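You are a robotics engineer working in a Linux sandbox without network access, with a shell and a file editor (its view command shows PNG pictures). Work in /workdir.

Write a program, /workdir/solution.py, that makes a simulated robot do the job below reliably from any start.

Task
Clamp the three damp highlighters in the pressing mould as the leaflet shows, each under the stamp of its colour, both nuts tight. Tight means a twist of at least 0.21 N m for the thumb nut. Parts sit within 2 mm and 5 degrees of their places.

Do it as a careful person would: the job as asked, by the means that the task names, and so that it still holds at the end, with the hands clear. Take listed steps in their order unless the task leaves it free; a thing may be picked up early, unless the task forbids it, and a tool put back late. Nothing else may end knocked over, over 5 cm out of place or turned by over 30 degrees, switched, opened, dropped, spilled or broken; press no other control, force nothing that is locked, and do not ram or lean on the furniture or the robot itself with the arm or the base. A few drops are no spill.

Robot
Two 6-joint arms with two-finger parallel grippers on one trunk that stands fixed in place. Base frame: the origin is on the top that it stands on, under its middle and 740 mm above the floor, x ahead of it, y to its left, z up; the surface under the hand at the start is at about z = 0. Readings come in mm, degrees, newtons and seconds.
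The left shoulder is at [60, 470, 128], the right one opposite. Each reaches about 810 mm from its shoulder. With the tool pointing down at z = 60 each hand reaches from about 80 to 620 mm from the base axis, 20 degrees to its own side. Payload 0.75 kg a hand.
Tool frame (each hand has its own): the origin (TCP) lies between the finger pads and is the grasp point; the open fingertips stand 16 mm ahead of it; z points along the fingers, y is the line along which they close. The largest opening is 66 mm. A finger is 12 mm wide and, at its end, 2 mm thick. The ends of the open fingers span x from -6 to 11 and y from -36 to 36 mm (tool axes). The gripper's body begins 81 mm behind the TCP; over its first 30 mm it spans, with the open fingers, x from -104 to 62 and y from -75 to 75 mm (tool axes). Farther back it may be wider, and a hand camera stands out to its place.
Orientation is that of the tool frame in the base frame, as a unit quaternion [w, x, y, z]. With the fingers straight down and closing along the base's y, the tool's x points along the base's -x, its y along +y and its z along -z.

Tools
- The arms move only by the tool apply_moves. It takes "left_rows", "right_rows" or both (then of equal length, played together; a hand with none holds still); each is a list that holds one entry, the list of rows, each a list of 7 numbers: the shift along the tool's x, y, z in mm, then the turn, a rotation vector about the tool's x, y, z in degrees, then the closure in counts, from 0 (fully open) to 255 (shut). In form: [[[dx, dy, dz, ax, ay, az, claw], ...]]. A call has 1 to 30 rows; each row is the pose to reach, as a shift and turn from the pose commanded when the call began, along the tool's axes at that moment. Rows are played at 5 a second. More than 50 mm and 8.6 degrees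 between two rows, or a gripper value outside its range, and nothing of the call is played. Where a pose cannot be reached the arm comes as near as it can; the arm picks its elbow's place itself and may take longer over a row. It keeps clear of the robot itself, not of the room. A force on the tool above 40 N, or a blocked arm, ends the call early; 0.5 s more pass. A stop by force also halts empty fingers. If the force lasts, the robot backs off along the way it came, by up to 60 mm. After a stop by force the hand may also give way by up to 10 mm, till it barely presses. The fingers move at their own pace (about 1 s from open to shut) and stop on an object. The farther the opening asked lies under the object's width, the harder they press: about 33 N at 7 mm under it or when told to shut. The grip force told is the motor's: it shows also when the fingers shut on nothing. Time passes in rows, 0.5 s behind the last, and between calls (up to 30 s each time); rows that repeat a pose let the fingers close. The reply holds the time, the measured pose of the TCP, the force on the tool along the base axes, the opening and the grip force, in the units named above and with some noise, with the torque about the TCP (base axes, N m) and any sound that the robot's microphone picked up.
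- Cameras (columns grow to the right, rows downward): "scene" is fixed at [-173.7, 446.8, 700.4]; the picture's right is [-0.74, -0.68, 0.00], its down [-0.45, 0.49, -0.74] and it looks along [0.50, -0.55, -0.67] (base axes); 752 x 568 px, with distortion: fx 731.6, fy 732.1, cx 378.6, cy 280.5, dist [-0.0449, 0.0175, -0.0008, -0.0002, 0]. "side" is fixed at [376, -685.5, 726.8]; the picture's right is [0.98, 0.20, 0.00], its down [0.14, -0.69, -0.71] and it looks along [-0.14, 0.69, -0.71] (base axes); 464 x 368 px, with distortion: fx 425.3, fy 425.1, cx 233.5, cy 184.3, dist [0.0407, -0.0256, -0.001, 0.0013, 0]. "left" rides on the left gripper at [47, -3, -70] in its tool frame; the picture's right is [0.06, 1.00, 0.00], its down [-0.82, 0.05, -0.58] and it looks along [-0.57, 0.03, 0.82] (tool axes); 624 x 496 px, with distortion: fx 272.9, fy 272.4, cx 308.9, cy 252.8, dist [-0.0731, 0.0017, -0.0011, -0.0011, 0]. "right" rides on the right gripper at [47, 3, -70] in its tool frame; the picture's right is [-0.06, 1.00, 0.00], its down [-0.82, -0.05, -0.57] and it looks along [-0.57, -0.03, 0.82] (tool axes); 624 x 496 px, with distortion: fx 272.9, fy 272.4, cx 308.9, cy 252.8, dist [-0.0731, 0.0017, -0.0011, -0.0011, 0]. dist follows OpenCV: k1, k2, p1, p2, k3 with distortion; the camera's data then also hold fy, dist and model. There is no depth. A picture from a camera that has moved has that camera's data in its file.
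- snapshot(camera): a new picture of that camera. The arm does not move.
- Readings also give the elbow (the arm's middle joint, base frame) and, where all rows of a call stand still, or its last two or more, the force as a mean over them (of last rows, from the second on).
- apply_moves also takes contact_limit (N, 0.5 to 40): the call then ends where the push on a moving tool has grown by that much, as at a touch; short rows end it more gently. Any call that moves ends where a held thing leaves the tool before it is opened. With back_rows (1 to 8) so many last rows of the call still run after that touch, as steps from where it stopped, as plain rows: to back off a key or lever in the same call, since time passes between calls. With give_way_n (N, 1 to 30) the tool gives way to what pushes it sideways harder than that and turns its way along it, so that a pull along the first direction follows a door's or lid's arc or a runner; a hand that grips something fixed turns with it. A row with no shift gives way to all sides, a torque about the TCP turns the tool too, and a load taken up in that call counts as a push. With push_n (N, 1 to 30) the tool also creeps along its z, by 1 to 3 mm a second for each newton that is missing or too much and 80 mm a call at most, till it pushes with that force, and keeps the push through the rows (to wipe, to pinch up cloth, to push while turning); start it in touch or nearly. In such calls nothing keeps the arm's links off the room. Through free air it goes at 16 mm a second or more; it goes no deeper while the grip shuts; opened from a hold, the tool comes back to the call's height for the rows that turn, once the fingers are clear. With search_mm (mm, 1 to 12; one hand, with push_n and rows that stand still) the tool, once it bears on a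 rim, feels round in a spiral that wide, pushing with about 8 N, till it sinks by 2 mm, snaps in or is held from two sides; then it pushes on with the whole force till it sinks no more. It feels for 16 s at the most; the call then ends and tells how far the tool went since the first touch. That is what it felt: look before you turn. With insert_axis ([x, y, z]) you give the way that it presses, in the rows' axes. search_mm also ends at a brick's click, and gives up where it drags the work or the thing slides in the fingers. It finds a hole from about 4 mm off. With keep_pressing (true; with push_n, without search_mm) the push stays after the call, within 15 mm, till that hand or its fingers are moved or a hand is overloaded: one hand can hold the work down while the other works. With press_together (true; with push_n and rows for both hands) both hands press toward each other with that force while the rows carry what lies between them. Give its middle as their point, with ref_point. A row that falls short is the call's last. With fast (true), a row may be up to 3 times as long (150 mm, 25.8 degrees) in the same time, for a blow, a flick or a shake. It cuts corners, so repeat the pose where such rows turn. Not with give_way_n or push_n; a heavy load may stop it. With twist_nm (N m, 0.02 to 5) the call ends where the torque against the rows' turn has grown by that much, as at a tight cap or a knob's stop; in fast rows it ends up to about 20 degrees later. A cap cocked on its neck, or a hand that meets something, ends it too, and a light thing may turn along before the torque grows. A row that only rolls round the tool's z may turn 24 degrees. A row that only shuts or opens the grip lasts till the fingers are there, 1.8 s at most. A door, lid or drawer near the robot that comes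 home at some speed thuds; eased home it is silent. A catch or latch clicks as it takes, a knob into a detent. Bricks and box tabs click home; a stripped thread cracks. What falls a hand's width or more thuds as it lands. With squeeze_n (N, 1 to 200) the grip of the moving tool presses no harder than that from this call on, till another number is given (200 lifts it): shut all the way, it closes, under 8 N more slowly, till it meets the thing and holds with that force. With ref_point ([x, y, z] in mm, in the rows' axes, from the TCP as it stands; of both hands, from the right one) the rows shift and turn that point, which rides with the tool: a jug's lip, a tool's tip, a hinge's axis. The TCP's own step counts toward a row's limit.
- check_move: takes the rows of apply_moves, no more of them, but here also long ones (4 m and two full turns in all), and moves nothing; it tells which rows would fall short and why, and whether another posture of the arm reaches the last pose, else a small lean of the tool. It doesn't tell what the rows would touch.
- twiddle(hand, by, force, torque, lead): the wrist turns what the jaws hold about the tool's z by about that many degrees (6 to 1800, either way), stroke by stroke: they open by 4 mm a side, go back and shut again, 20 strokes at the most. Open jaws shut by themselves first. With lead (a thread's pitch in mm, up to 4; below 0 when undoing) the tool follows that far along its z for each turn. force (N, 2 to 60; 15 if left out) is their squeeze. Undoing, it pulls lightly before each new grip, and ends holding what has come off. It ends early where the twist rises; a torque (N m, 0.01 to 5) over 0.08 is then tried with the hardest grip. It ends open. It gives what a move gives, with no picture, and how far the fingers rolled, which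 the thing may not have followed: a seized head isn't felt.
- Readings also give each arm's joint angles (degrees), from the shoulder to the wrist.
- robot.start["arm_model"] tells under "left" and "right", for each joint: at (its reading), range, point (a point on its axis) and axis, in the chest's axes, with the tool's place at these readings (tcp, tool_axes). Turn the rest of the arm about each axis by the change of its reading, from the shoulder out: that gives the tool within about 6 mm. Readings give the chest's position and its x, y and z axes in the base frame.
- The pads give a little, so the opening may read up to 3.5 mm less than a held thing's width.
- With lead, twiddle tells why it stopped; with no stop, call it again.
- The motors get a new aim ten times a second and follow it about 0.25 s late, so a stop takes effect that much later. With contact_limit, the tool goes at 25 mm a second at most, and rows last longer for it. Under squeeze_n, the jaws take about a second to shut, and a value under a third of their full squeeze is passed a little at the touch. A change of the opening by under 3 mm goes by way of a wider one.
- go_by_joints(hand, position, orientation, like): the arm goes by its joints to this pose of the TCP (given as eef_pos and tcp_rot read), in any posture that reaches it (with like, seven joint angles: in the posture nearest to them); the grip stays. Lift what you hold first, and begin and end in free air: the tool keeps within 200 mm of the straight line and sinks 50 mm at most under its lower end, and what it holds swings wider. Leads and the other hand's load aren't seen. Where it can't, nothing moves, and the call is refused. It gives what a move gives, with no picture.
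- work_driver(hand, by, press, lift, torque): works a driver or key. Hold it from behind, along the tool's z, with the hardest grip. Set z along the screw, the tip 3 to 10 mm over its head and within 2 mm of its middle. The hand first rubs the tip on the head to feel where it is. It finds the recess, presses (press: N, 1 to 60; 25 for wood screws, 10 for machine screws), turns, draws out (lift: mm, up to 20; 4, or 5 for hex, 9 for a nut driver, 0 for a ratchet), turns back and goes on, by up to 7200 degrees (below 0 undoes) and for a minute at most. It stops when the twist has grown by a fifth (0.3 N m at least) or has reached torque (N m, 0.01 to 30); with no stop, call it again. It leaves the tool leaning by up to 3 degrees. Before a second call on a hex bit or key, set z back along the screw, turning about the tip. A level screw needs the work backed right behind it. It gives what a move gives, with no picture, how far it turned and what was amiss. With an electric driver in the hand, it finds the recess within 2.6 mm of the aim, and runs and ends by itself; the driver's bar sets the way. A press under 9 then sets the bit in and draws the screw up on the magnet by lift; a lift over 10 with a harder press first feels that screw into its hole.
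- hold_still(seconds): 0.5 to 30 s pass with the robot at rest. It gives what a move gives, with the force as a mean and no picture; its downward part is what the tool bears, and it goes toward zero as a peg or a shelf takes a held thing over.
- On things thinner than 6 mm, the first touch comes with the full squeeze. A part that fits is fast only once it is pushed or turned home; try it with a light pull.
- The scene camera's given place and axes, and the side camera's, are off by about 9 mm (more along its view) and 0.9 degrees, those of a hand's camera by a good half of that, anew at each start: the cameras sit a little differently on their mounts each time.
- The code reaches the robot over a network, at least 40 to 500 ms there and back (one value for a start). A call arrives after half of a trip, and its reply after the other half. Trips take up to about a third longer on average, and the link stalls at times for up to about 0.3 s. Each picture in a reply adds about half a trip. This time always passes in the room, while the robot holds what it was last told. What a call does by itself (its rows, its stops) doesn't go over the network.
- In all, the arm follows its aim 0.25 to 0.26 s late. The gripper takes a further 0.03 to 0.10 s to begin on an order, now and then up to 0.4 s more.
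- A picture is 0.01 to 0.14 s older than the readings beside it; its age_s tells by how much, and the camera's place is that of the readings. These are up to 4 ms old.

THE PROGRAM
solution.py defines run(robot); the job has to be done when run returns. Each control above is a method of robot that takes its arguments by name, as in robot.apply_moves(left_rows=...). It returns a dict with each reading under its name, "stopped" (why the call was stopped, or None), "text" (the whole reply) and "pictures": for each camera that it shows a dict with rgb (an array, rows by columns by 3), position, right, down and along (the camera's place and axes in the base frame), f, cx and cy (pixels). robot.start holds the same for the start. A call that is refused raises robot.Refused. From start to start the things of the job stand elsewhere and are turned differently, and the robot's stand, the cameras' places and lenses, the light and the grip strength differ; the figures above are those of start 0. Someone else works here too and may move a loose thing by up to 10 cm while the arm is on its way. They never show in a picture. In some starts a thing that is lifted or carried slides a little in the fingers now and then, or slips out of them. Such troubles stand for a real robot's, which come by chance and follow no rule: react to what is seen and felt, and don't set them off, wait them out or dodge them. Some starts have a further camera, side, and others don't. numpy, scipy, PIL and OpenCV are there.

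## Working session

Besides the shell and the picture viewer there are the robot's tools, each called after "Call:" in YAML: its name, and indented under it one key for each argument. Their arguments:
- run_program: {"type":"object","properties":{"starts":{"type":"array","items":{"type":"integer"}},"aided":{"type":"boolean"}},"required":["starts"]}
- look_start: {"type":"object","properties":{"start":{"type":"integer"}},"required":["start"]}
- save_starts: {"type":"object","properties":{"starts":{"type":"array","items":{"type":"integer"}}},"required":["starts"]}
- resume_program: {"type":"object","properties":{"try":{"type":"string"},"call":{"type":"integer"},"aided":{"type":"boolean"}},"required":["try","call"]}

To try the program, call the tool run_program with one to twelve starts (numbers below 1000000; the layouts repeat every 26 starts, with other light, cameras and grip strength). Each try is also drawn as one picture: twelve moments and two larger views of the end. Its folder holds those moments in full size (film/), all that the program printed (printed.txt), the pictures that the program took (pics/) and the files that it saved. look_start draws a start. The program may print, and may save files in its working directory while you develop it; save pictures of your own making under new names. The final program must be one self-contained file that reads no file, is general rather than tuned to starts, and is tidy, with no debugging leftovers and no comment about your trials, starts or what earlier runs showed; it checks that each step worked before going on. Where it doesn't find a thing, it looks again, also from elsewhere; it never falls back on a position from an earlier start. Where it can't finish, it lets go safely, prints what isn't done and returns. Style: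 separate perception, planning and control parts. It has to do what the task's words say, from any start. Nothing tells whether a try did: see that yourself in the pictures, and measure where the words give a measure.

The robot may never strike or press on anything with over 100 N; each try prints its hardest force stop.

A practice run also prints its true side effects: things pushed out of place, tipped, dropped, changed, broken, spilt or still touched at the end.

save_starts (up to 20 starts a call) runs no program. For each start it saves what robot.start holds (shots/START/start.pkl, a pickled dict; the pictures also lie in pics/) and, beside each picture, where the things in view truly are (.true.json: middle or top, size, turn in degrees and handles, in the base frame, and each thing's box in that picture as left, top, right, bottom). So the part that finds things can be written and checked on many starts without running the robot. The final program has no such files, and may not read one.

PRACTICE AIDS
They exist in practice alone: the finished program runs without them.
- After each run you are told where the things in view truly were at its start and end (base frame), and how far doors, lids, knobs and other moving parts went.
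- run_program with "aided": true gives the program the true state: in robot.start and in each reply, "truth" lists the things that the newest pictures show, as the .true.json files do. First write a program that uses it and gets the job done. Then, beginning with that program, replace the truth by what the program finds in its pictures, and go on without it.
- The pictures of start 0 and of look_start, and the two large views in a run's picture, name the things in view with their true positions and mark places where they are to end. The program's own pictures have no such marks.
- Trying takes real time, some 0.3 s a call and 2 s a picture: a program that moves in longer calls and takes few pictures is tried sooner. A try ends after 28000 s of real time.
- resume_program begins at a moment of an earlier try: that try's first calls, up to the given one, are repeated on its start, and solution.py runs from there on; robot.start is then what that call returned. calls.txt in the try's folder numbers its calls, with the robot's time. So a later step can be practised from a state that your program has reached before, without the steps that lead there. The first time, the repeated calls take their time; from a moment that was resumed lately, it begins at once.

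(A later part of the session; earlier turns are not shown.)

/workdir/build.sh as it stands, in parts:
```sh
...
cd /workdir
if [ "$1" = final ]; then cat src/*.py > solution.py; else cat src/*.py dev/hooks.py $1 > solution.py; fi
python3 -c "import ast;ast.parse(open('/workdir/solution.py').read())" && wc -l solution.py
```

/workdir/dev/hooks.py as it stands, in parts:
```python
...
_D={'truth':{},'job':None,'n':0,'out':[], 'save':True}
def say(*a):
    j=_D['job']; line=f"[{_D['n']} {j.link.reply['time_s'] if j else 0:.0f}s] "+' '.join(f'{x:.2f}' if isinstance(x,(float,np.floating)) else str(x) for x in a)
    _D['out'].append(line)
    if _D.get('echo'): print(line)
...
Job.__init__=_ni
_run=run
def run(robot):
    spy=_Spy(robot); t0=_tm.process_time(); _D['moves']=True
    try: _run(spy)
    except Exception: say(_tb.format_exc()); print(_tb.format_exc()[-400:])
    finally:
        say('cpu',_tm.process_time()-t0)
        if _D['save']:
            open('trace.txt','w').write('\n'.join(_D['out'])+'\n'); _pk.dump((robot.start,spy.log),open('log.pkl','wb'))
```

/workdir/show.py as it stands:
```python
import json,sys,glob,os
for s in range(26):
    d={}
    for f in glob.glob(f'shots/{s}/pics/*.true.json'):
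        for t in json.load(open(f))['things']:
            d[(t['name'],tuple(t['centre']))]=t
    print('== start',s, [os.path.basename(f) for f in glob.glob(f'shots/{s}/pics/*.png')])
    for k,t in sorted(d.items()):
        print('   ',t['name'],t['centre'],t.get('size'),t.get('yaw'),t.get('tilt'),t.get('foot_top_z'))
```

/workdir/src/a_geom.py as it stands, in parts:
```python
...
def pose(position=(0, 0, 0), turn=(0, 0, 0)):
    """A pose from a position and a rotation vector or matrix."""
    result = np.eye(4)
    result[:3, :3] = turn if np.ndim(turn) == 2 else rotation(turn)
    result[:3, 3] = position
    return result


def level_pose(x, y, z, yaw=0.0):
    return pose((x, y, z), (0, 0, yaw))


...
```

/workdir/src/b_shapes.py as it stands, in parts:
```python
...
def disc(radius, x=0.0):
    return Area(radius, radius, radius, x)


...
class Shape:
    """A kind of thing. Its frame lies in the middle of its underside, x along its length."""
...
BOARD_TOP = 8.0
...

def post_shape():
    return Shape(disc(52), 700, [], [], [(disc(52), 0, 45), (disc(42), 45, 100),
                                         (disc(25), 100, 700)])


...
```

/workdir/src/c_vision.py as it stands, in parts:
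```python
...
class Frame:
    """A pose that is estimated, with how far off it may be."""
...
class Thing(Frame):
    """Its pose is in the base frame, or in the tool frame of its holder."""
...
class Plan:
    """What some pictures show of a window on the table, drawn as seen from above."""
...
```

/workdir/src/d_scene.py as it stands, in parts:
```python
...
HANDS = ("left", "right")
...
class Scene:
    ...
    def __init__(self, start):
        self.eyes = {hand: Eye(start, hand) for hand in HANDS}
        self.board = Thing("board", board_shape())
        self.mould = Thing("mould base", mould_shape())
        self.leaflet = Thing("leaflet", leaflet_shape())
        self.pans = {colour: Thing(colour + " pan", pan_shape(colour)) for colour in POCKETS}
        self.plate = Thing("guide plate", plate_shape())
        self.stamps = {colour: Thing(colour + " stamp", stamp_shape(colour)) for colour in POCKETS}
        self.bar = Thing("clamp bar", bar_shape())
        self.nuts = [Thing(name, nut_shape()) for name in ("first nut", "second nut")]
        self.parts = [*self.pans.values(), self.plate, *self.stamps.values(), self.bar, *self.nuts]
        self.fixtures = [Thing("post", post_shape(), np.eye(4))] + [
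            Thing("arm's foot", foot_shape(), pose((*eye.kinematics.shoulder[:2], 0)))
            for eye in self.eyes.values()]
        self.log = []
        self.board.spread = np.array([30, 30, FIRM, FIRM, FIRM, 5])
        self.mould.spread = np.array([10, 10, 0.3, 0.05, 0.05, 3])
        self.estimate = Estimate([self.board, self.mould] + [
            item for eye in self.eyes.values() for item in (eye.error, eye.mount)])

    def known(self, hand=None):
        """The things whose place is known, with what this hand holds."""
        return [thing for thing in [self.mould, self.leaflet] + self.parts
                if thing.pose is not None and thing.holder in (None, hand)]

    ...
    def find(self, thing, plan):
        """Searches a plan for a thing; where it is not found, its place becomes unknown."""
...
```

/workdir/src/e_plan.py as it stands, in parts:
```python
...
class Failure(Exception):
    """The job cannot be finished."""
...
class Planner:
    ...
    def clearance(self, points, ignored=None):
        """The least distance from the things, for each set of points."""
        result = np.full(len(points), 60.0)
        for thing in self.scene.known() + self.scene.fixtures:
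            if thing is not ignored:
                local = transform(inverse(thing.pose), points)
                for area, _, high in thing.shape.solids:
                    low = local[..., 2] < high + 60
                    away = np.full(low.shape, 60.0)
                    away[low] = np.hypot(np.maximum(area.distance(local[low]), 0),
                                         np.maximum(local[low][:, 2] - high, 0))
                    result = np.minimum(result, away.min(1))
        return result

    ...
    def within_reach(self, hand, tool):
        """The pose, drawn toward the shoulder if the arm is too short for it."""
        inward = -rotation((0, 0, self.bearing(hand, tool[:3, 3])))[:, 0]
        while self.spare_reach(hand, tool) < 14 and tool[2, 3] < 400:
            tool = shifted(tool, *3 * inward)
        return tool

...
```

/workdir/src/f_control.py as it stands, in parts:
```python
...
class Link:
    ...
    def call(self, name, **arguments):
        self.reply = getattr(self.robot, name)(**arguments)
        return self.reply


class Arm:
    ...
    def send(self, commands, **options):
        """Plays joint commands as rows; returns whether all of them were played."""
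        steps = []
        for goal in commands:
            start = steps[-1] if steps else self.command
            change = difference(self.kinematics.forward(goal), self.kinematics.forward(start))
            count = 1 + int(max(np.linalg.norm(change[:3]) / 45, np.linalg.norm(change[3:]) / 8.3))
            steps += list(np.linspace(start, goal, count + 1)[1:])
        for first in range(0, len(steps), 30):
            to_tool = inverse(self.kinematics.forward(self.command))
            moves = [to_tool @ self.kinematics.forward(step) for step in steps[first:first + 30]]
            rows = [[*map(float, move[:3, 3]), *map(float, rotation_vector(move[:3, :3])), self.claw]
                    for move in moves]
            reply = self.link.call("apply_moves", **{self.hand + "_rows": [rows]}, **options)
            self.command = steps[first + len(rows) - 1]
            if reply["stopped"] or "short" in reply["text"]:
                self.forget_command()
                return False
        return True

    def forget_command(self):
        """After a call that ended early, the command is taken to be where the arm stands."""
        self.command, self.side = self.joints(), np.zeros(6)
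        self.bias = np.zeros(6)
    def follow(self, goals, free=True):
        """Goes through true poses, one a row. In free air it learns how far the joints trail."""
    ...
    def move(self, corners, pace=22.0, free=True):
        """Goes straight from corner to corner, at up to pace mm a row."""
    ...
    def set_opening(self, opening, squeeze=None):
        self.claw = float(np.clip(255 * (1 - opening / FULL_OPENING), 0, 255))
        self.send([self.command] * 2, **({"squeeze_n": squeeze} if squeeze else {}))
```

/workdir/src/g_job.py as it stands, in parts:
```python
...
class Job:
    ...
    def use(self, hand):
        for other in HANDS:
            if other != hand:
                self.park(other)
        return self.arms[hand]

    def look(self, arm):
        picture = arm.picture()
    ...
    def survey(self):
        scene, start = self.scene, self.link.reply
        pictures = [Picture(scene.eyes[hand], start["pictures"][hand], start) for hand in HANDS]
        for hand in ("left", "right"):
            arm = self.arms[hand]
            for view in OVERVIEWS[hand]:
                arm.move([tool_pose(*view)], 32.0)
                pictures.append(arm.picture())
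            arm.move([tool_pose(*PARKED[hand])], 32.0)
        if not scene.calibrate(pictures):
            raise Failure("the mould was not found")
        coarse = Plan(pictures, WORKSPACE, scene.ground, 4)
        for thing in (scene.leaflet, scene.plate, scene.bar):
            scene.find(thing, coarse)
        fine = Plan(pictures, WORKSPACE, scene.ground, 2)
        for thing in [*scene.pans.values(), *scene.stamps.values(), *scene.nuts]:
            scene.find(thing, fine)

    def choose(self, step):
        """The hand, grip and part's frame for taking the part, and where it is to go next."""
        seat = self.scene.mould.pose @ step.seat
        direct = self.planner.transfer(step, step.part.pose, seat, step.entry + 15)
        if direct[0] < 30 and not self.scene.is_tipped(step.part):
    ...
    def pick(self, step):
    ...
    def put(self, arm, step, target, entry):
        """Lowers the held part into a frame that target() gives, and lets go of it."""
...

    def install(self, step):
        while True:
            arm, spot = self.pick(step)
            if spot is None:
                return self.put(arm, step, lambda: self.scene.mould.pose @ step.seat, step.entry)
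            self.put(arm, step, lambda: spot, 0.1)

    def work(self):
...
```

```bash
cd /workdir; python3 show.py 2>/dev/null | head -70; ls shots | head -40; ls start0/pics
```

```text
== start 0 ['000_scene.png', '000_left.png', '000_right.png', '000_side.png']
    bronze stamp [117.0, -206.0, 16.0] [42.0, 42.0, 32.0] 38.0 0 [0.0, 32.0]
    clamp bar [195.0, -10.0, 13.0] [198.0, 26.0, 10.0] -90.0 0 [8.0, 18.0]
    damp bronze pan [300.0, 168.0, 19.0] [44.0, 44.0, 8.0] 90.0 0 [15.0, 23.0]
    damp gold pan [380.0, 168.0, 19.0] [44.0, 44.0, 8.0] 90.0 0 [15.0, 23.0]
    damp rose pan [220.0, 168.0, 19.0] [44.0, 44.0, 8.0] 90.0 0 [15.0, 23.0]
    gold stamp [409.0, -196.0, 24.0] [42.0, 42.0, 32.0] -56.0 0 [8.0, 40.0]
    grey work board [300.0, -10.0, 8.0] [560.0, 280.0, 15.0] -90.0 0 [0.0, 15.0]
    guide plate [400.0, -10.0, 14.0] [198.0, 56.0, 12.0] -90.0 0 [8.0, 20.0]
    mould base [295.0, -10.0, 46.0] [210.0, 84.0, 76.0] -90.0 0 [8.0, 84.0]
    mould leaflet [559.0, 52.0, 133.0] [420.0, 193.0, 265.0] -89.0 0 [0.0, 265.0]
    rose stamp [433.0, -296.0, 22.0] [42.0, 42.0, 32.0] 137.0 20 [-1.0, 45.0]
    thumb nut [103.0, -329.0, 9.0] [30.0, 30.0, 17.0] -165.0 0 [0.0, 17.0]
    thumb nut [308.0, -274.0, 17.0] [30.0, 30.0, 17.0] 81.0 0 [8.0, 25.0]
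    white wash cloth [255.0, -442.0, 19.0] None None None None
== start 1 ['000_scene.png', '000_left.png', '000_right.png', '000_side.png']
    bronze stamp [477.0, -304.0, 21.0] [42.0, 42.0, 32.0] -150.0 15 [-2.0, 43.0]
    clamp bar [139.0, 60.0, 5.0] [198.0, 26.0, 10.0] 82.0 0 [0.0, 10.0]
    damp bronze pan [350.0, 168.0, 19.0] [44.0, 44.0, 8.0] 90.0 0 [15.0, 23.0]
    damp gold pan [430.0, 168.0, 19.0] [44.0, 44.0, 8.0] 90.0 0 [15.0, 23.0]
    damp rose pan [270.0, 168.0, 19.0] [44.0, 44.0, 8.0] 90.0 0 [15.0, 23.0]
    gold stamp [250.0, 71.0, 24.0] [42.0, 42.0, 32.0] 71.0 0 [8.0, 40.0]
    grey work board [350.0, -10.0, 8.0] [560.0, 280.0, 15.0] -90.0 0 [0.0, 15.0]
    guide plate [472.0, -97.0, 14.0] [198.0, 56.0, 12.0] 88.0 0 [8.0, 20.0]
    mould base [345.0, -10.0, 46.0] [210.0, 84.0, 76.0] -90.0 0 [8.0, 84.0]
    mould leaflet [615.0, -10.0, 133.0] [420.0, 193.0, 265.0] -90.0 0 [0.0, 265.0]
    rose stamp [337.0, -330.0, 16.0] [42.0, 42.0, 32.0] -73.0 0 [0.0, 32.0]
    thumb nut [200.0, -195.0, 10.0] [30.0, 30.0, 17.0] -120.0 10 [-2.0, 22.0]
    thumb nut [267.0, -169.0, 17.0] [30.0, 30.0, 17.0] 70.0 0 [8.0, 25.0]
    white wash cloth [305.0, -442.0, 19.0] None None None None
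== start 2 ['000_scene.png', '000_left.png', '000_right.png', '000_side.png']
    bronze stamp [325.0, -250.0, 24.0] [42.0, 42.0, 32.0] -48.0 0 [8.0, 40.0]
    clamp bar [245.0, -60.0, 13.0] [198.0, 26.0, 10.0] -90.0 0 [8.0, 18.0]
    damp bronze pan [350.0, 118.0, 19.0] [44.0, 44.0, 8.0] 90.0 0 [15.0, 23.0]
    damp gold pan [430.0, 118.0, 19.0] [44.0, 44.0, 8.0] 90.0 0 [15.0, 23.0]
    damp rose pan [270.0, 118.0, 19.0] [44.0, 44.0, 8.0] 90.0 0 [15.0, 23.0]
    gold stamp [166.0, -29.0, 16.0] [42.0, 42.0, 32.0] 177.0 0 [0.0, 32.0]
    grey work board [350.0, -60.0, 8.0] [560.0, 280.0, 15.0] -90.0 0 [0.0, 15.0]
    guide plate [450.0, -60.0, 14.0] [198.0, 56.0, 12.0] -90.0 0 [8.0, 20.0]
    mould base [345.0, -60.0, 46.0] [210.0, 84.0, 76.0] -90.0 0 [8.0, 84.0]
    mould leaflet [605.0, -47.0, 133.0] [420.0, 193.0, 265.0] -89.0 0 [0.0, 265.0]
    rose stamp [359.0, -356.0, 20.0] [42.0, 42.0, 32.0] 135.0 14 [-2.0, 43.0]
    thumb nut [148.0, -287.0, 9.0] [30.0, 30.0, 17.0] -85.0 0 [0.0, 17.0]
    thumb nut [156.0, -107.0, 9.0] [30.0, 30.0, 17.0] 9.0 0 [0.0, 17.0]
    white wash cloth [305.0, -492.0, 19.0] None None None None
== start 3 ['000_scene.png', '000_left.png', '000_right.png', '000_side.png']
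    bronze stamp [116.0, 57.0, 16.0] [42.0, 42.0, 32.0] 53.0 0 [0.0, 32.0]
    clamp bar [138.0, -140.0, 12.0] [198.0, 26.0, 10.0] -179.0 4 [0.0, 23.0]
    damp bronze pan [300.0, 168.0, 19.0] [44.0, 44.0, 8.0] 90.0 0 [15.0, 23.0]
    damp gold pan [380.0, 168.0, 19.0] [44.0, 44.0, 8.0] 90.0 0 [15.0, 23.0]
    damp rose pan [220.0, 168.0, 19.0] [44.0, 44.0, 8.0] 90.0 0 [15.0, 23.0]
    gold stamp [212.0, 16.0, 24.0] [42.0, 42.0, 32.0] 154.0 0 [8.0, 40.0]
    grey work board [300.0, -10.0, 8.0] [560.0, 280.0, 15.0] -90.0 0 [0.0, 15.0]
    guide plate [400.0, -10.0, 14.0] [198.0, 56.0, 12.0] -90.0 0 [8.0, 20.0]
    mould base [295.0, -10.0, 46.0] [210.0, 84.0, 76.0] -90.0 0 [8.0, 84.0]
    mould leaflet [565.0, -10.0, 133.0] [420.0, 193.0, 265.0] -90.0 0 [0.0, 265.0]
    rose stamp [310.0, -194.0, 24.0] [42.0, 42.0, 32.0] 64.0 0 [8.0, 40.0]
    thumb nut [202.0, -231.0, 17.0] [30.0, 30.0, 17.0] 91.0 0 [8.0, 25.0]
    thumb nut [273.0, -278.0, 17.0] [30.0, 30.0, 17.0] 107.0 0 [8.0, 25.0]
    white wash cloth [255.0, -442.0, 19.0] None None None None
== start 4 ['000_scene.png', '000_left.png', '000_right.png', '000_side.png']
    bronze stamp [140.0, -155.0, 20.0] [42.0, 42.0, 32.0] -120.0 12 [-2.0, 42.0]
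    clamp bar [117.0, -4.0, 5.0] [198.0, 26.0, 10.0] -89.0 0 [0.0, 10.0]
    damp bronze pan [300.0, 168.0, 19.0] [44.0, 44.0, 8.0] 90.0 0 [15.0, 23.0]
    damp gold pan [380.0, 168.0, 19.0] [44.0, 44.0, 8.0] 90.0 0 [15.0, 23.0]
    damp rose pan [220.0, 168.0, 19.0] [44.0, 44.0, 8.0] 90.0 0 [15.0, 23.0]
    gold stamp [424.0, -155.0, 24.0] [42.0, 42.0, 32.0] 62.0 0 [8.0, 40.0]
    grey work board [300.0, -10.0, 8.0] [560.0, 280.0, 15.0] -90.0 0 [0.0, 15.0]
    guide plate [413.0, 6.0, 14.0] [198.0, 56.0, 12.0] 92.0 0 [8.0, 20.0]
    mould base [295.0, -10.0, 46.0] [210.0, 84.0, 76.0] -90.0 0 [8.0, 84.0]
0
1
10
11
12
13
14
15
16
17
18
19
2
20
21
22
23
24
25
3
4
5
6
7
8
9
000_left.json
000_left.png
000_right.json
000_right.png
000_scene.json
000_scene.png
000_side.json
000_side.png
```

View /workdir/runs/008_start2/film.png

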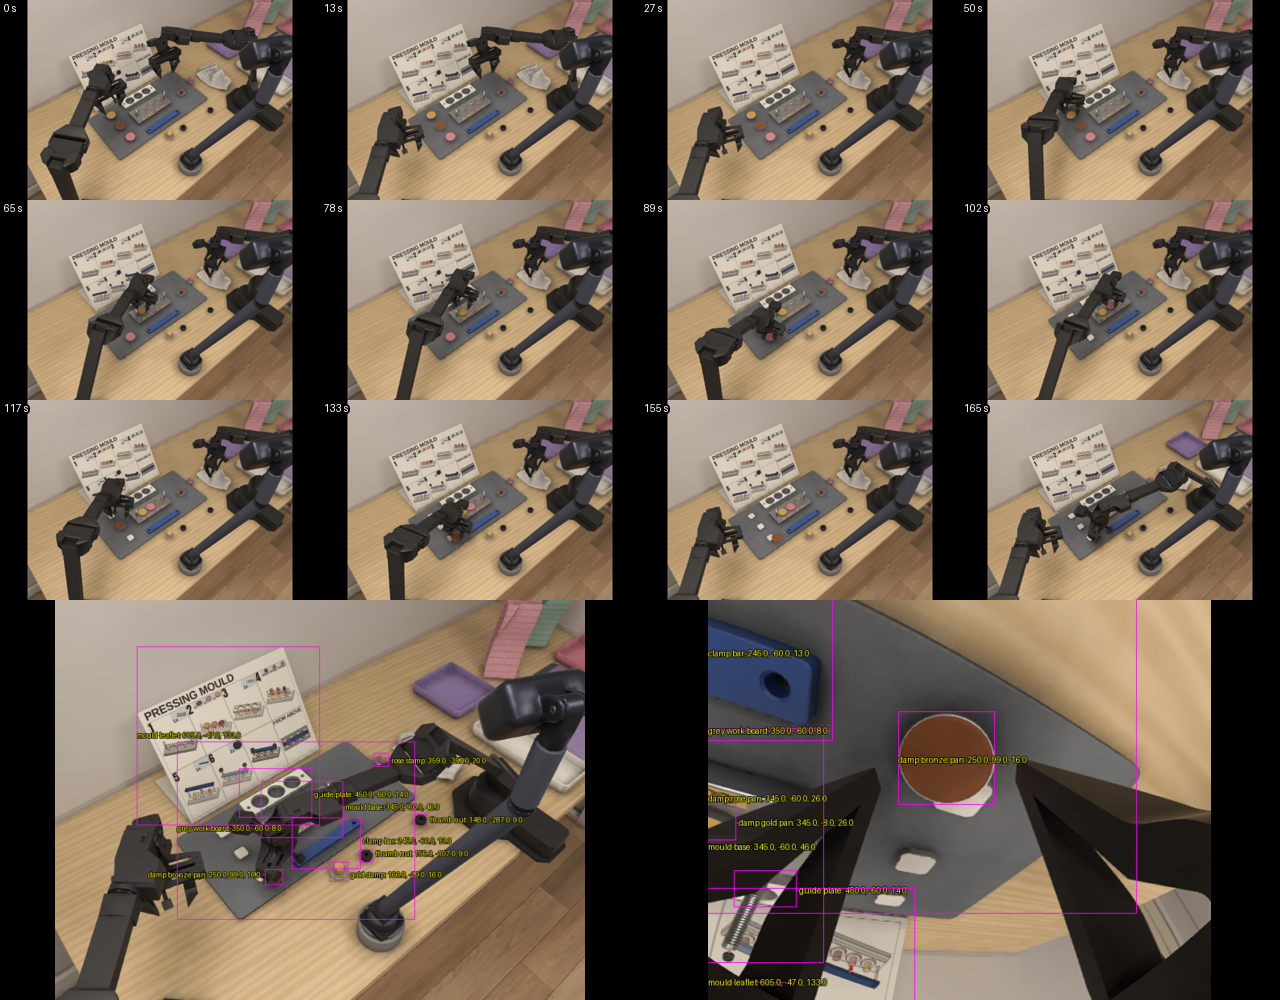

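View /workdir/start0/pics/000_left.png

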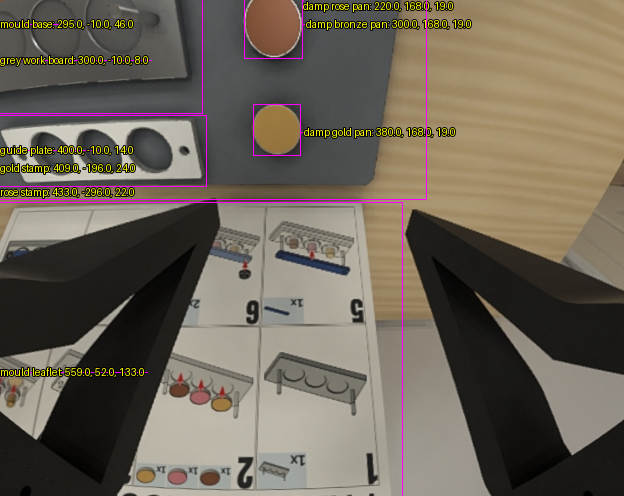

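View /workdir/start0/pics/000_scene.png

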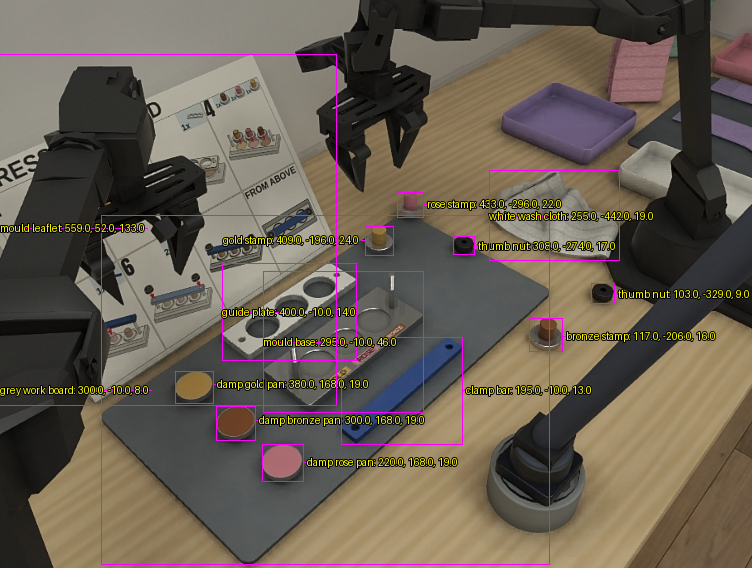

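```bash
cd /workdir; python3 - <<'EOF'
import re
def sub(f,a,b,n=1):
    s=open(f).read(); assert a in s,(f,a); open(f,'w').write(s.replace(a,b,n))
sub('src/b_shapes.py','def post_shape():','''def pedestal_shape():
    return Shape(disc(19), 7, [], [], [(disc(19), 0, 7)])


def post_shape():''')
sub('src/g_job.py','''            scene.find(thing, fine)
''','''            scene.find(thing, fine)
        for pan in scene.pans.values():
            if pan.pose is not None and pan.pose[2, 3] > BOARD_TOP + 4:
                scene.pedestals.append(Thing("pedestal", pedestal_shape(),
                                             level_pose(*pan.pose[:2, 3], BOARD_TOP)))
''')
sub('src/d_scene.py','        self.log = []\n','        self.log, self.pedestals = [], []\n')
sub('src/e_plan.py','self.scene.known() + self.scene.fixtures:','self.scene.known() + self.scene.fixtures + self.scene.pedestals:')
sub('src/f_control.py','''                return True
            self.follow([goal])
''','''                return True
            if self.link.reply[self.hand + "_contact_force"][2] > 15:
                break
            self.follow([goal])
''')
sub('src/g_job.py','''    def install(self, step):
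        while True:
            arm, spot = self.pick(step)
            if spot is None:
                return self.put(arm, step, lambda: self.scene.mould.pose @ step.seat, step.entry)
            self.put(arm, step, lambda: spot, 0.1)
''','''    def recover(self, step):
        part, scene = step.part, self.scene
        arm = self.last_arm
        if part.holder:
            part.pose, part.holder, arm.held = arm.tool() @ part.pose, None, None
        arm.set_opening(step.handling.opening, 200)
        tool = arm.tool()
        arm.move([self.planner.within_reach(arm.hand, pose((*tool[:2, 3], max(tool[2, 3], 150)), tool[:3, :3]))], 15)
        window = scene.window(Frame(tool), 160)
        if not scene.find(part, Plan([self.look(arm)], window, scene.ground, 2 if len(part.shape.yaws) == 1 else 4)):
            raise Failure("the " + part.name + " is lost")

    def install(self, step):
        for _ in range(6):
            try:
                arm, spot = self.pick(step)
                if spot is None:
                    return self.put(arm, step, lambda: self.scene.mould.pose @ step.seat, step.entry)
                self.put(arm, step, lambda: spot, 0.1)
            except Setback as setback:
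                print(setback)
                self.recover(step)
        raise Failure("the " + step.part.name + " could not be seated")
''')
sub('src/g_job.py','''        return self.arms[hand]

    def look''','''        self.last_arm = self.arms[hand]
        return self.arms[hand]

    def look''')
sub('dev/hooks.py','''_run=run
''','''def _state(j):
    s=j.scene
    return dict(n=_D['n'],start=_D['start'],things={t.name:t.pose for t in [s.board,s.mould,s.leaflet]+s.parts},ped=[p.pose for p in s.pedestals],cov=s.estimate.covariance,
        eyes={h:(e.error.values,e.mount.pose,e.grey) for h,e in s.eyes.items()},arms={h:(a.command,a.side,a.bias,a.claw) for h,a in j.arms.items()})
def _restore(j,d):
    s=j.scene
    for t in [s.board,s.mould,s.leaflet]+s.parts: t.pose=d['things'][t.name]
    s.pedestals=[Thing('pedestal',pedestal_shape(),p) for p in d['ped']]; s.estimate.covariance=d['cov']
    for h,e in s.eyes.items(): e.error.values,e.mount.pose,e.grey=d['eyes'][h]
    for h,a in j.arms.items(): a.command,a.side,a.bias,a.claw=d['arms'][h]
_oin=Job.install
def _nin(self,step,*a,**k):
    _D.setdefault('ck',{}).setdefault(self.steps.index(step),_pk.loads(_pk.dumps(_state(self)))); say('=== STEP',self.steps.index(step),step.part.name,'cpu',_tm.process_time())
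    return _oin(self,step,*a,**k)
Job.install=_nin
def resumed(robot,path,k):
    d=_pk.load(open(path,'rb'))[k]; now=robot.start; robot.start=d['start']; _D['start']=d['start']; _D['n']=d['n']
    j=Job(robot); _restore(j,d); j.link.reply=now if 'left_eef_pos' in now else j.link.call('hold_still',seconds=0.5); return j
_run=run
''')
sub('dev/hooks.py',"_D['moves']=True\n","_D['moves']=True\n    _D['start']={**robot.start,'pictures':{h:p for h,p in robot.start['pictures'].items() if h in HANDS}}\n")
sub('dev/hooks.py',"open('log.pkl','wb'))","open('log.pkl','wb')); _pk.dump(_D.get('ck'),open('ck.pkl','wb'))")
EOF
./build.sh
```

```text
1532 solution.py
```

Call:
run_program:
  starts: [0,2,3,4,5,7]
  aided: true

```text
start 0: the program ran to its end; ended at 931 s after 308 calls; force stops 0; side effects: none; picture: runs/009_start0/film.png
truly, at the start (base frame, mm): damp gold pan middle [380.0, 168.0, 19.0], turned 90.0 degrees; gold stamp middle [409.0, -196.0, 24.0], turned -56.0 degrees; damp rose pan middle [220.0, 168.0, 19.0], turned 90.0 degrees; rose stamp middle [433.0, -296.0, 22.0], turned 137.0 degrees; damp bronze pan middle [300.0, 168.0, 19.0], turned 90.0 degrees; bronze stamp middle [117.0, -206.0, 16.0], turned 38.0 degrees; guide plate middle [400.0, -10.0, 14.0], turned -90.0 degrees; clamp bar middle [195.0, -10.0, 13.0], turned -90.0 degrees; thumb nut middle [103.0, -329.0, 9.0], turned -165.0 degrees; thumb nut middle [308.0, -274.0, 17.0], turned 81.0 degrees; mould base middle [295.0, -10.0, 46.0], turned -90.0 degrees; grey work board middle [300.0, -10.0, 8.0], turned -90.0 degrees; mould leaflet middle [559.0, 52.0, 133.0], turned -89.0 degrees; white wash cloth middle [255.0, -442.0, 19.0]
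truly, at the end (base frame, mm): damp gold pan middle [294.0, 37.0, 25.0], turned 73.0 degrees; gold stamp middle [294.0, 38.0, 45.0], turned -43.0 degrees; damp rose pan middle [292.0, -15.0, 26.0], turned 89.0 degrees; rose stamp middle [292.0, -14.0, 45.0], turned 147.0 degrees; damp bronze pan middle [286.0, -69.0, 27.0], turned 118.0 degrees; bronze stamp middle [292.0, -65.0, 46.0], turned 23.0 degrees; guide plate middle [292.0, -14.0, 35.0], turned -92.0 degrees; clamp bar middle [291.0, -15.0, 67.0], turned -93.0 degrees; thumb nut middle [288.0, -102.0, 82.0], turned 167.0 degrees; thumb nut middle [295.0, 72.0, 80.0], turned -20.0 degrees; white wash cloth middle [255.0, -442.0, 19.0]; mould base middle [291.0, -15.0, 46.0], turned -92.0 degrees; grey work board middle [300.0, -10.0, 8.0], turned -90.0 degrees; white tray middle [75.0, -662.0, 18.0], turned -90.0 degrees
the right hand was stopped on its way

start 2: the program ran to its end; ended at 301 s after 181 calls; force stops 0; side effects: none; picture: runs/009_start2/film.png
truly, at the start (base frame, mm): damp gold pan middle [430.0, 118.0, 19.0], turned 90.0 degrees; gold stamp middle [166.0, -29.0, 16.0], turned 177.0 degrees; damp rose pan middle [270.0, 118.0, 19.0], turned 90.0 degrees; rose stamp middle [359.0, -356.0, 20.0], turned 135.0 degrees; damp bronze pan middle [350.0, 118.0, 19.0], turned 90.0 degrees; bronze stamp middle [325.0, -250.0, 24.0], turned -48.0 degrees; guide plate middle [450.0, -60.0, 14.0], turned -90.0 degrees; clamp bar middle [245.0, -60.0, 13.0], turned -90.0 degrees; thumb nut middle [156.0, -107.0, 9.0], turned 9.0 degrees; thumb nut middle [148.0, -287.0, 9.0], turned -85.0 degrees; mould base middle [345.0, -60.0, 46.0], turned -90.0 degrees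; grey work board middle [350.0, -60.0, 8.0], turned -90.0 degrees; mould leaflet middle [605.0, -47.0, 133.0], turned -89.0 degrees; white wash cloth middle [305.0, -492.0, 19.0]
truly, at the end (base frame, mm): damp gold pan middle [345.0, -8.0, 26.0], turned 29.0 degrees; gold stamp middle [347.0, -6.0, 45.0], turned -153.0 degrees; damp rose pan middle [345.0, -60.0, 26.0], turned 29.0 degrees; rose stamp middle [359.0, -357.0, 20.0], turned 135.0 degrees; damp bronze pan middle [345.0, -112.0, 26.0], turned -29.0 degrees; bronze stamp middle [325.0, -250.0, 24.0], turned -48.0 degrees; guide plate middle [346.0, -59.0, 30.0], turned -90.0 degrees; clamp bar middle [245.0, -60.0, 13.0], turned -90.0 degrees; thumb nut middle [156.0, -107.0, 9.0], turned 9.0 degrees; thumb nut middle [148.0, -287.0, 9.0], turned -85.0 degrees; white wash cloth middle [305.0, -492.0, 19.0]; mould base middle [345.0, -60.0, 46.0], turned -90.0 degrees; grey work board middle [350.0, -60.0, 8.0], turned -90.0 degrees; mould leaflet middle [605.0, -47.0, 133.0], turned -89.0 degrees; lilac tray middle [440.0, -755.0, 18.0], turned -90.0 degrees; white tray middle [125.0, -712.0, 18.0], turned -90.0 degrees
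the rose stamp has moved
~~~~~~~^^
  File "solution.py", line 1444, in work
    self.install(step)
    ~~~~~~~~~~~~^^^^^^
  File "solution.py", line 1518, in _nin
    return _oin(self,step,*a,**k)
  File "solution.py", line 1438, in install
    self.recover(step)
    ~~~~~~~~~~~~^^^^^^
  File "solution.py", line 1427, in recover
    raise Failure("the " + part.name + " is lost")
<run_path>.Failure: the rose stamp is lost

start 3: the program ran to its end; ended at 912 s after 313 calls; force stops 0; side effects: none; picture: runs/009_start3/film.png
truly, at the start (base frame, mm): damp gold pan middle [380.0, 168.0, 19.0], turned 90.0 degrees; gold stamp middle [212.0, 16.0, 24.0], turned 154.0 degrees; damp rose pan middle [220.0, 168.0, 19.0], turned 90.0 degrees; rose stamp middle [310.0, -194.0, 24.0], turned 64.0 degrees; damp bronze pan middle [300.0, 168.0, 19.0], turned 90.0 degrees; bronze stamp middle [116.0, 57.0, 16.0], turned 53.0 degrees; guide plate middle [400.0, -10.0, 14.0], turned -90.0 degrees; clamp bar middle [138.0, -140.0, 12.0], turned -179.0 degrees; thumb nut middle [202.0, -231.0, 17.0], turned 91.0 degrees; thumb nut middle [273.0, -278.0, 17.0], turned 107.0 degrees; mould base middle [295.0, -10.0, 46.0], turned -90.0 degrees; grey work board middle [300.0, -10.0, 8.0], turned -90.0 degrees; mould leaflet middle [565.0, -10.0, 133.0], turned -90.0 degrees; white wash cloth middle [255.0, -442.0, 19.0]
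truly, at the end (base frame, mm): damp gold pan middle [289.0, 45.0, 26.0], turned 153.0 degrees; gold stamp middle [291.0, 42.0, 45.0], turned 174.0 degrees; damp rose pan middle [292.0, -6.0, 26.0], turned 93.0 degrees; rose stamp middle [293.0, -5.0, 45.0], turned 81.0 degrees; damp bronze pan middle [294.0, -58.0, 25.0], turned 64.0 degrees; bronze stamp middle [296.0, -54.0, 45.0], turned 42.0 degrees; guide plate middle [367.0, -2.0, 14.0], turned -91.0 degrees; clamp bar middle [291.0, -7.0, 67.0], turned -87.0 degrees; thumb nut middle [295.0, -93.0, 80.0], turned -46.0 degrees; thumb nut middle [288.0, 81.0, 82.0], turned 63.0 degrees; white wash cloth middle [255.0, -442.0, 19.0]; mould base middle [291.0, -6.0, 46.0], turned -87.0 degrees; grey work board middle [300.0, -10.0, 8.0], turned -90.0 degrees; white tray middle [75.0, -662.0, 18.0], turned -90.0 degrees

start 4: the program ran to its end; ended at 912 s after 347 calls; force stops 0; side effects: none; picture: runs/009_start4/film.png
truly, at the start (base frame, mm): damp gold pan middle [380.0, 168.0, 19.0], turned 90.0 degrees; gold stamp middle [424.0, -155.0, 24.0], turned 62.0 degrees; damp rose pan middle [220.0, 168.0, 19.0], turned 90.0 degrees; rose stamp middle [281.0, -331.0, 16.0], turned 6.0 degrees; damp bronze pan middle [300.0, 168.0, 19.0], turned 90.0 degrees; bronze stamp middle [140.0, -155.0, 20.0], turned -120.0 degrees; guide plate middle [413.0, 6.0, 14.0], turned 92.0 degrees; clamp bar middle [117.0, -4.0, 5.0], turned -89.0 degrees; thumb nut middle [367.0, -386.0, 9.0], turned 5.0 degrees; thumb nut middle [210.0, -281.0, 17.0], turned 156.0 degrees; mould base middle [295.0, -10.0, 46.0], turned -90.0 degrees; grey work board middle [300.0, -10.0, 8.0], turned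 -90.0 degrees; mould leaflet middle [565.0, -10.0, 133.0], turned -90.0 degrees; white wash cloth middle [255.0, -442.0, 19.0]
truly, at the end (base frame, mm): damp gold pan middle [292.0, 44.0, 26.0], turned 94.0 degrees; gold stamp middle [293.0, 45.0, 45.0], turned 111.0 degrees; damp rose pan middle [293.0, -8.0, 25.0], turned 166.0 degrees; rose stamp middle [293.0, -6.0, 45.0], turned 31.0 degrees; damp bronze pan middle [294.0, -60.0, 25.0], turned 16.0 degrees; bronze stamp middle [296.0, -59.0, 45.0], turned -133.0 degrees; guide plate middle [293.0, -8.0, 30.0], turned 91.0 degrees; clamp bar middle [292.0, -8.0, 66.0], turned -89.0 degrees; thumb nut middle [295.0, -95.0, 79.0], turned 46.0 degrees; thumb nut middle [291.0, 79.0, 80.0], turned -157.0 degrees; white wash cloth middle [255.0, -442.0, 19.0]; mould base middle [293.0, -8.0, 46.0], turned -89.0 degrees; grey work board middle [300.0, -10.0, 8.0], turned -90.0 degrees; white tray middle [75.0, -662.0, 18.0], turned -90.0 degrees
the gold stamp has moved
the gold stamp has moved

start 5: the program ran to its end; ended at 705 s after 269 calls; force stops 0; side effects: none; picture: runs/009_start5/film.png
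truly, at the start (base frame, mm): damp gold pan middle [380.0, 168.0, 19.0], turned 90.0 degrees; gold stamp middle [488.0, -312.0, 16.0], turned 120.0 degrees; damp rose pan middle [220.0, 168.0, 19.0], turned 90.0 degrees; rose stamp middle [376.0, -158.0, 24.0], turned 10.0 degrees; damp bronze pan middle [300.0, 168.0, 19.0], turned 90.0 degrees; bronze stamp middle [176.0, -261.0, 24.0], turned 163.0 degrees; guide plate middle [400.0, -10.0, 14.0], turned -90.0 degrees; clamp bar middle [195.0, -10.0, 13.0], turned -90.0 degrees; thumb nut middle [374.0, -275.0, 17.0], turned 84.0 degrees; thumb nut middle [118.0, -34.0, 9.0], turned -127.0 degrees; mould base middle [295.0, -10.0, 46.0], turned -90.0 degrees; grey work board middle [300.0, -10.0, 8.0], turned -90.0 degrees; mould leaflet middle [561.0, -36.0, 133.0], turned -89.0 degrees; white wash cloth middle [255.0, -442.0, 19.0]
truly, at the end (base frame, mm): damp gold pan middle [294.0, 42.0, 26.0], turned 60.0 degrees; gold stamp middle [294.0, 43.0, 45.0], turned 162.0 degrees; damp rose pan middle [294.0, -10.0, 26.0], turned 119.0 degrees; rose stamp middle [295.0, -9.0, 45.0], turned 25.0 degrees; damp bronze pan middle [295.0, -62.0, 25.0], turned 120.0 degrees; bronze stamp middle [295.0, -60.0, 45.0], turned 164.0 degrees; guide plate middle [295.0, -10.0, 30.0], turned -90.0 degrees; clamp bar middle [294.0, -10.0, 69.0], turned -89.0 degrees; thumb nut middle [295.0, -97.0, 79.0], turned 5.0 degrees; thumb nut middle [294.0, 77.0, 85.0], turned -111.0 degrees; white wash cloth middle [255.0, -442.0, 19.0]; mould base middle [294.0, -10.0, 46.0], turned -90.0 degrees; grey work board middle [300.0, -10.0, 8.0], turned -90.0 degrees; white tray middle [75.0, -662.0, 18.0], turned -90.0 degrees
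the rose stamp is not where it was

start 7: the program ran to its end; ended at 574 s after 310 calls; force stops 0; side effects: none; picture: runs/009_start7/film.png
truly, at the start (base frame, mm): damp gold pan middle [380.0, 168.0, 19.0], turned 90.0 degrees; gold stamp middle [388.0, -357.0, 16.0], turned -93.0 degrees; damp rose pan middle [220.0, 168.0, 19.0], turned 90.0 degrees; rose stamp middle [179.0, -271.0, 24.0], turned 127.0 degrees; damp bronze pan middle [300.0, 168.0, 19.0], turned 90.0 degrees; bronze stamp middle [94.0, 108.0, 16.0], turned -155.0 degrees; guide plate middle [400.0, -10.0, 14.0], turned -90.0 degrees; clamp bar middle [195.0, -10.0, 13.0], turned -90.0 degrees; thumb nut middle [325.0, -156.0, 17.0], turned -24.0 degrees; thumb nut middle [394.0, -214.0, 17.0], turned -85.0 degrees; mould base middle [295.0, -10.0, 46.0], turned -90.0 degrees; grey work board middle [300.0, -10.0, 8.0], turned -90.0 degrees; mould leaflet middle [557.0, -31.0, 133.0], turned -90.0 degrees; white wash cloth middle [255.0, -442.0, 19.0]
truly, at the end (base frame, mm): damp gold pan middle [289.0, 46.0, 26.0], turned 107.0 degrees; gold stamp middle [290.0, 46.0, 45.0], turned -152.0 degrees; damp rose pan middle [292.0, -6.0, 25.0], turned 31.0 degrees; rose stamp middle [299.0, -4.0, 46.0], turned 165.0 degrees; damp bronze pan middle [294.0, -58.0, 26.0], turned 61.0 degrees; bronze stamp middle [294.0, -58.0, 45.0], turned -167.0 degrees; guide plate middle [292.0, -6.0, 30.0], turned -87.0 degrees; clamp bar middle [291.0, -6.0, 76.0], turned -87.0 degrees; thumb nut middle [288.0, 81.0, 87.0], turned 116.0 degrees; thumb nut middle [285.0, -96.0, 92.0], turned -37.0 degrees; white wash cloth middle [255.0, -442.0, 19.0]; mould base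 middle [292.0, -6.0, 46.0], turned -87.0 degrees; grey work board middle [300.0, -10.0, 8.0], turned -90.0 degrees; white tray middle [75.0, -662.0, 18.0], turned -90.0 degrees
```

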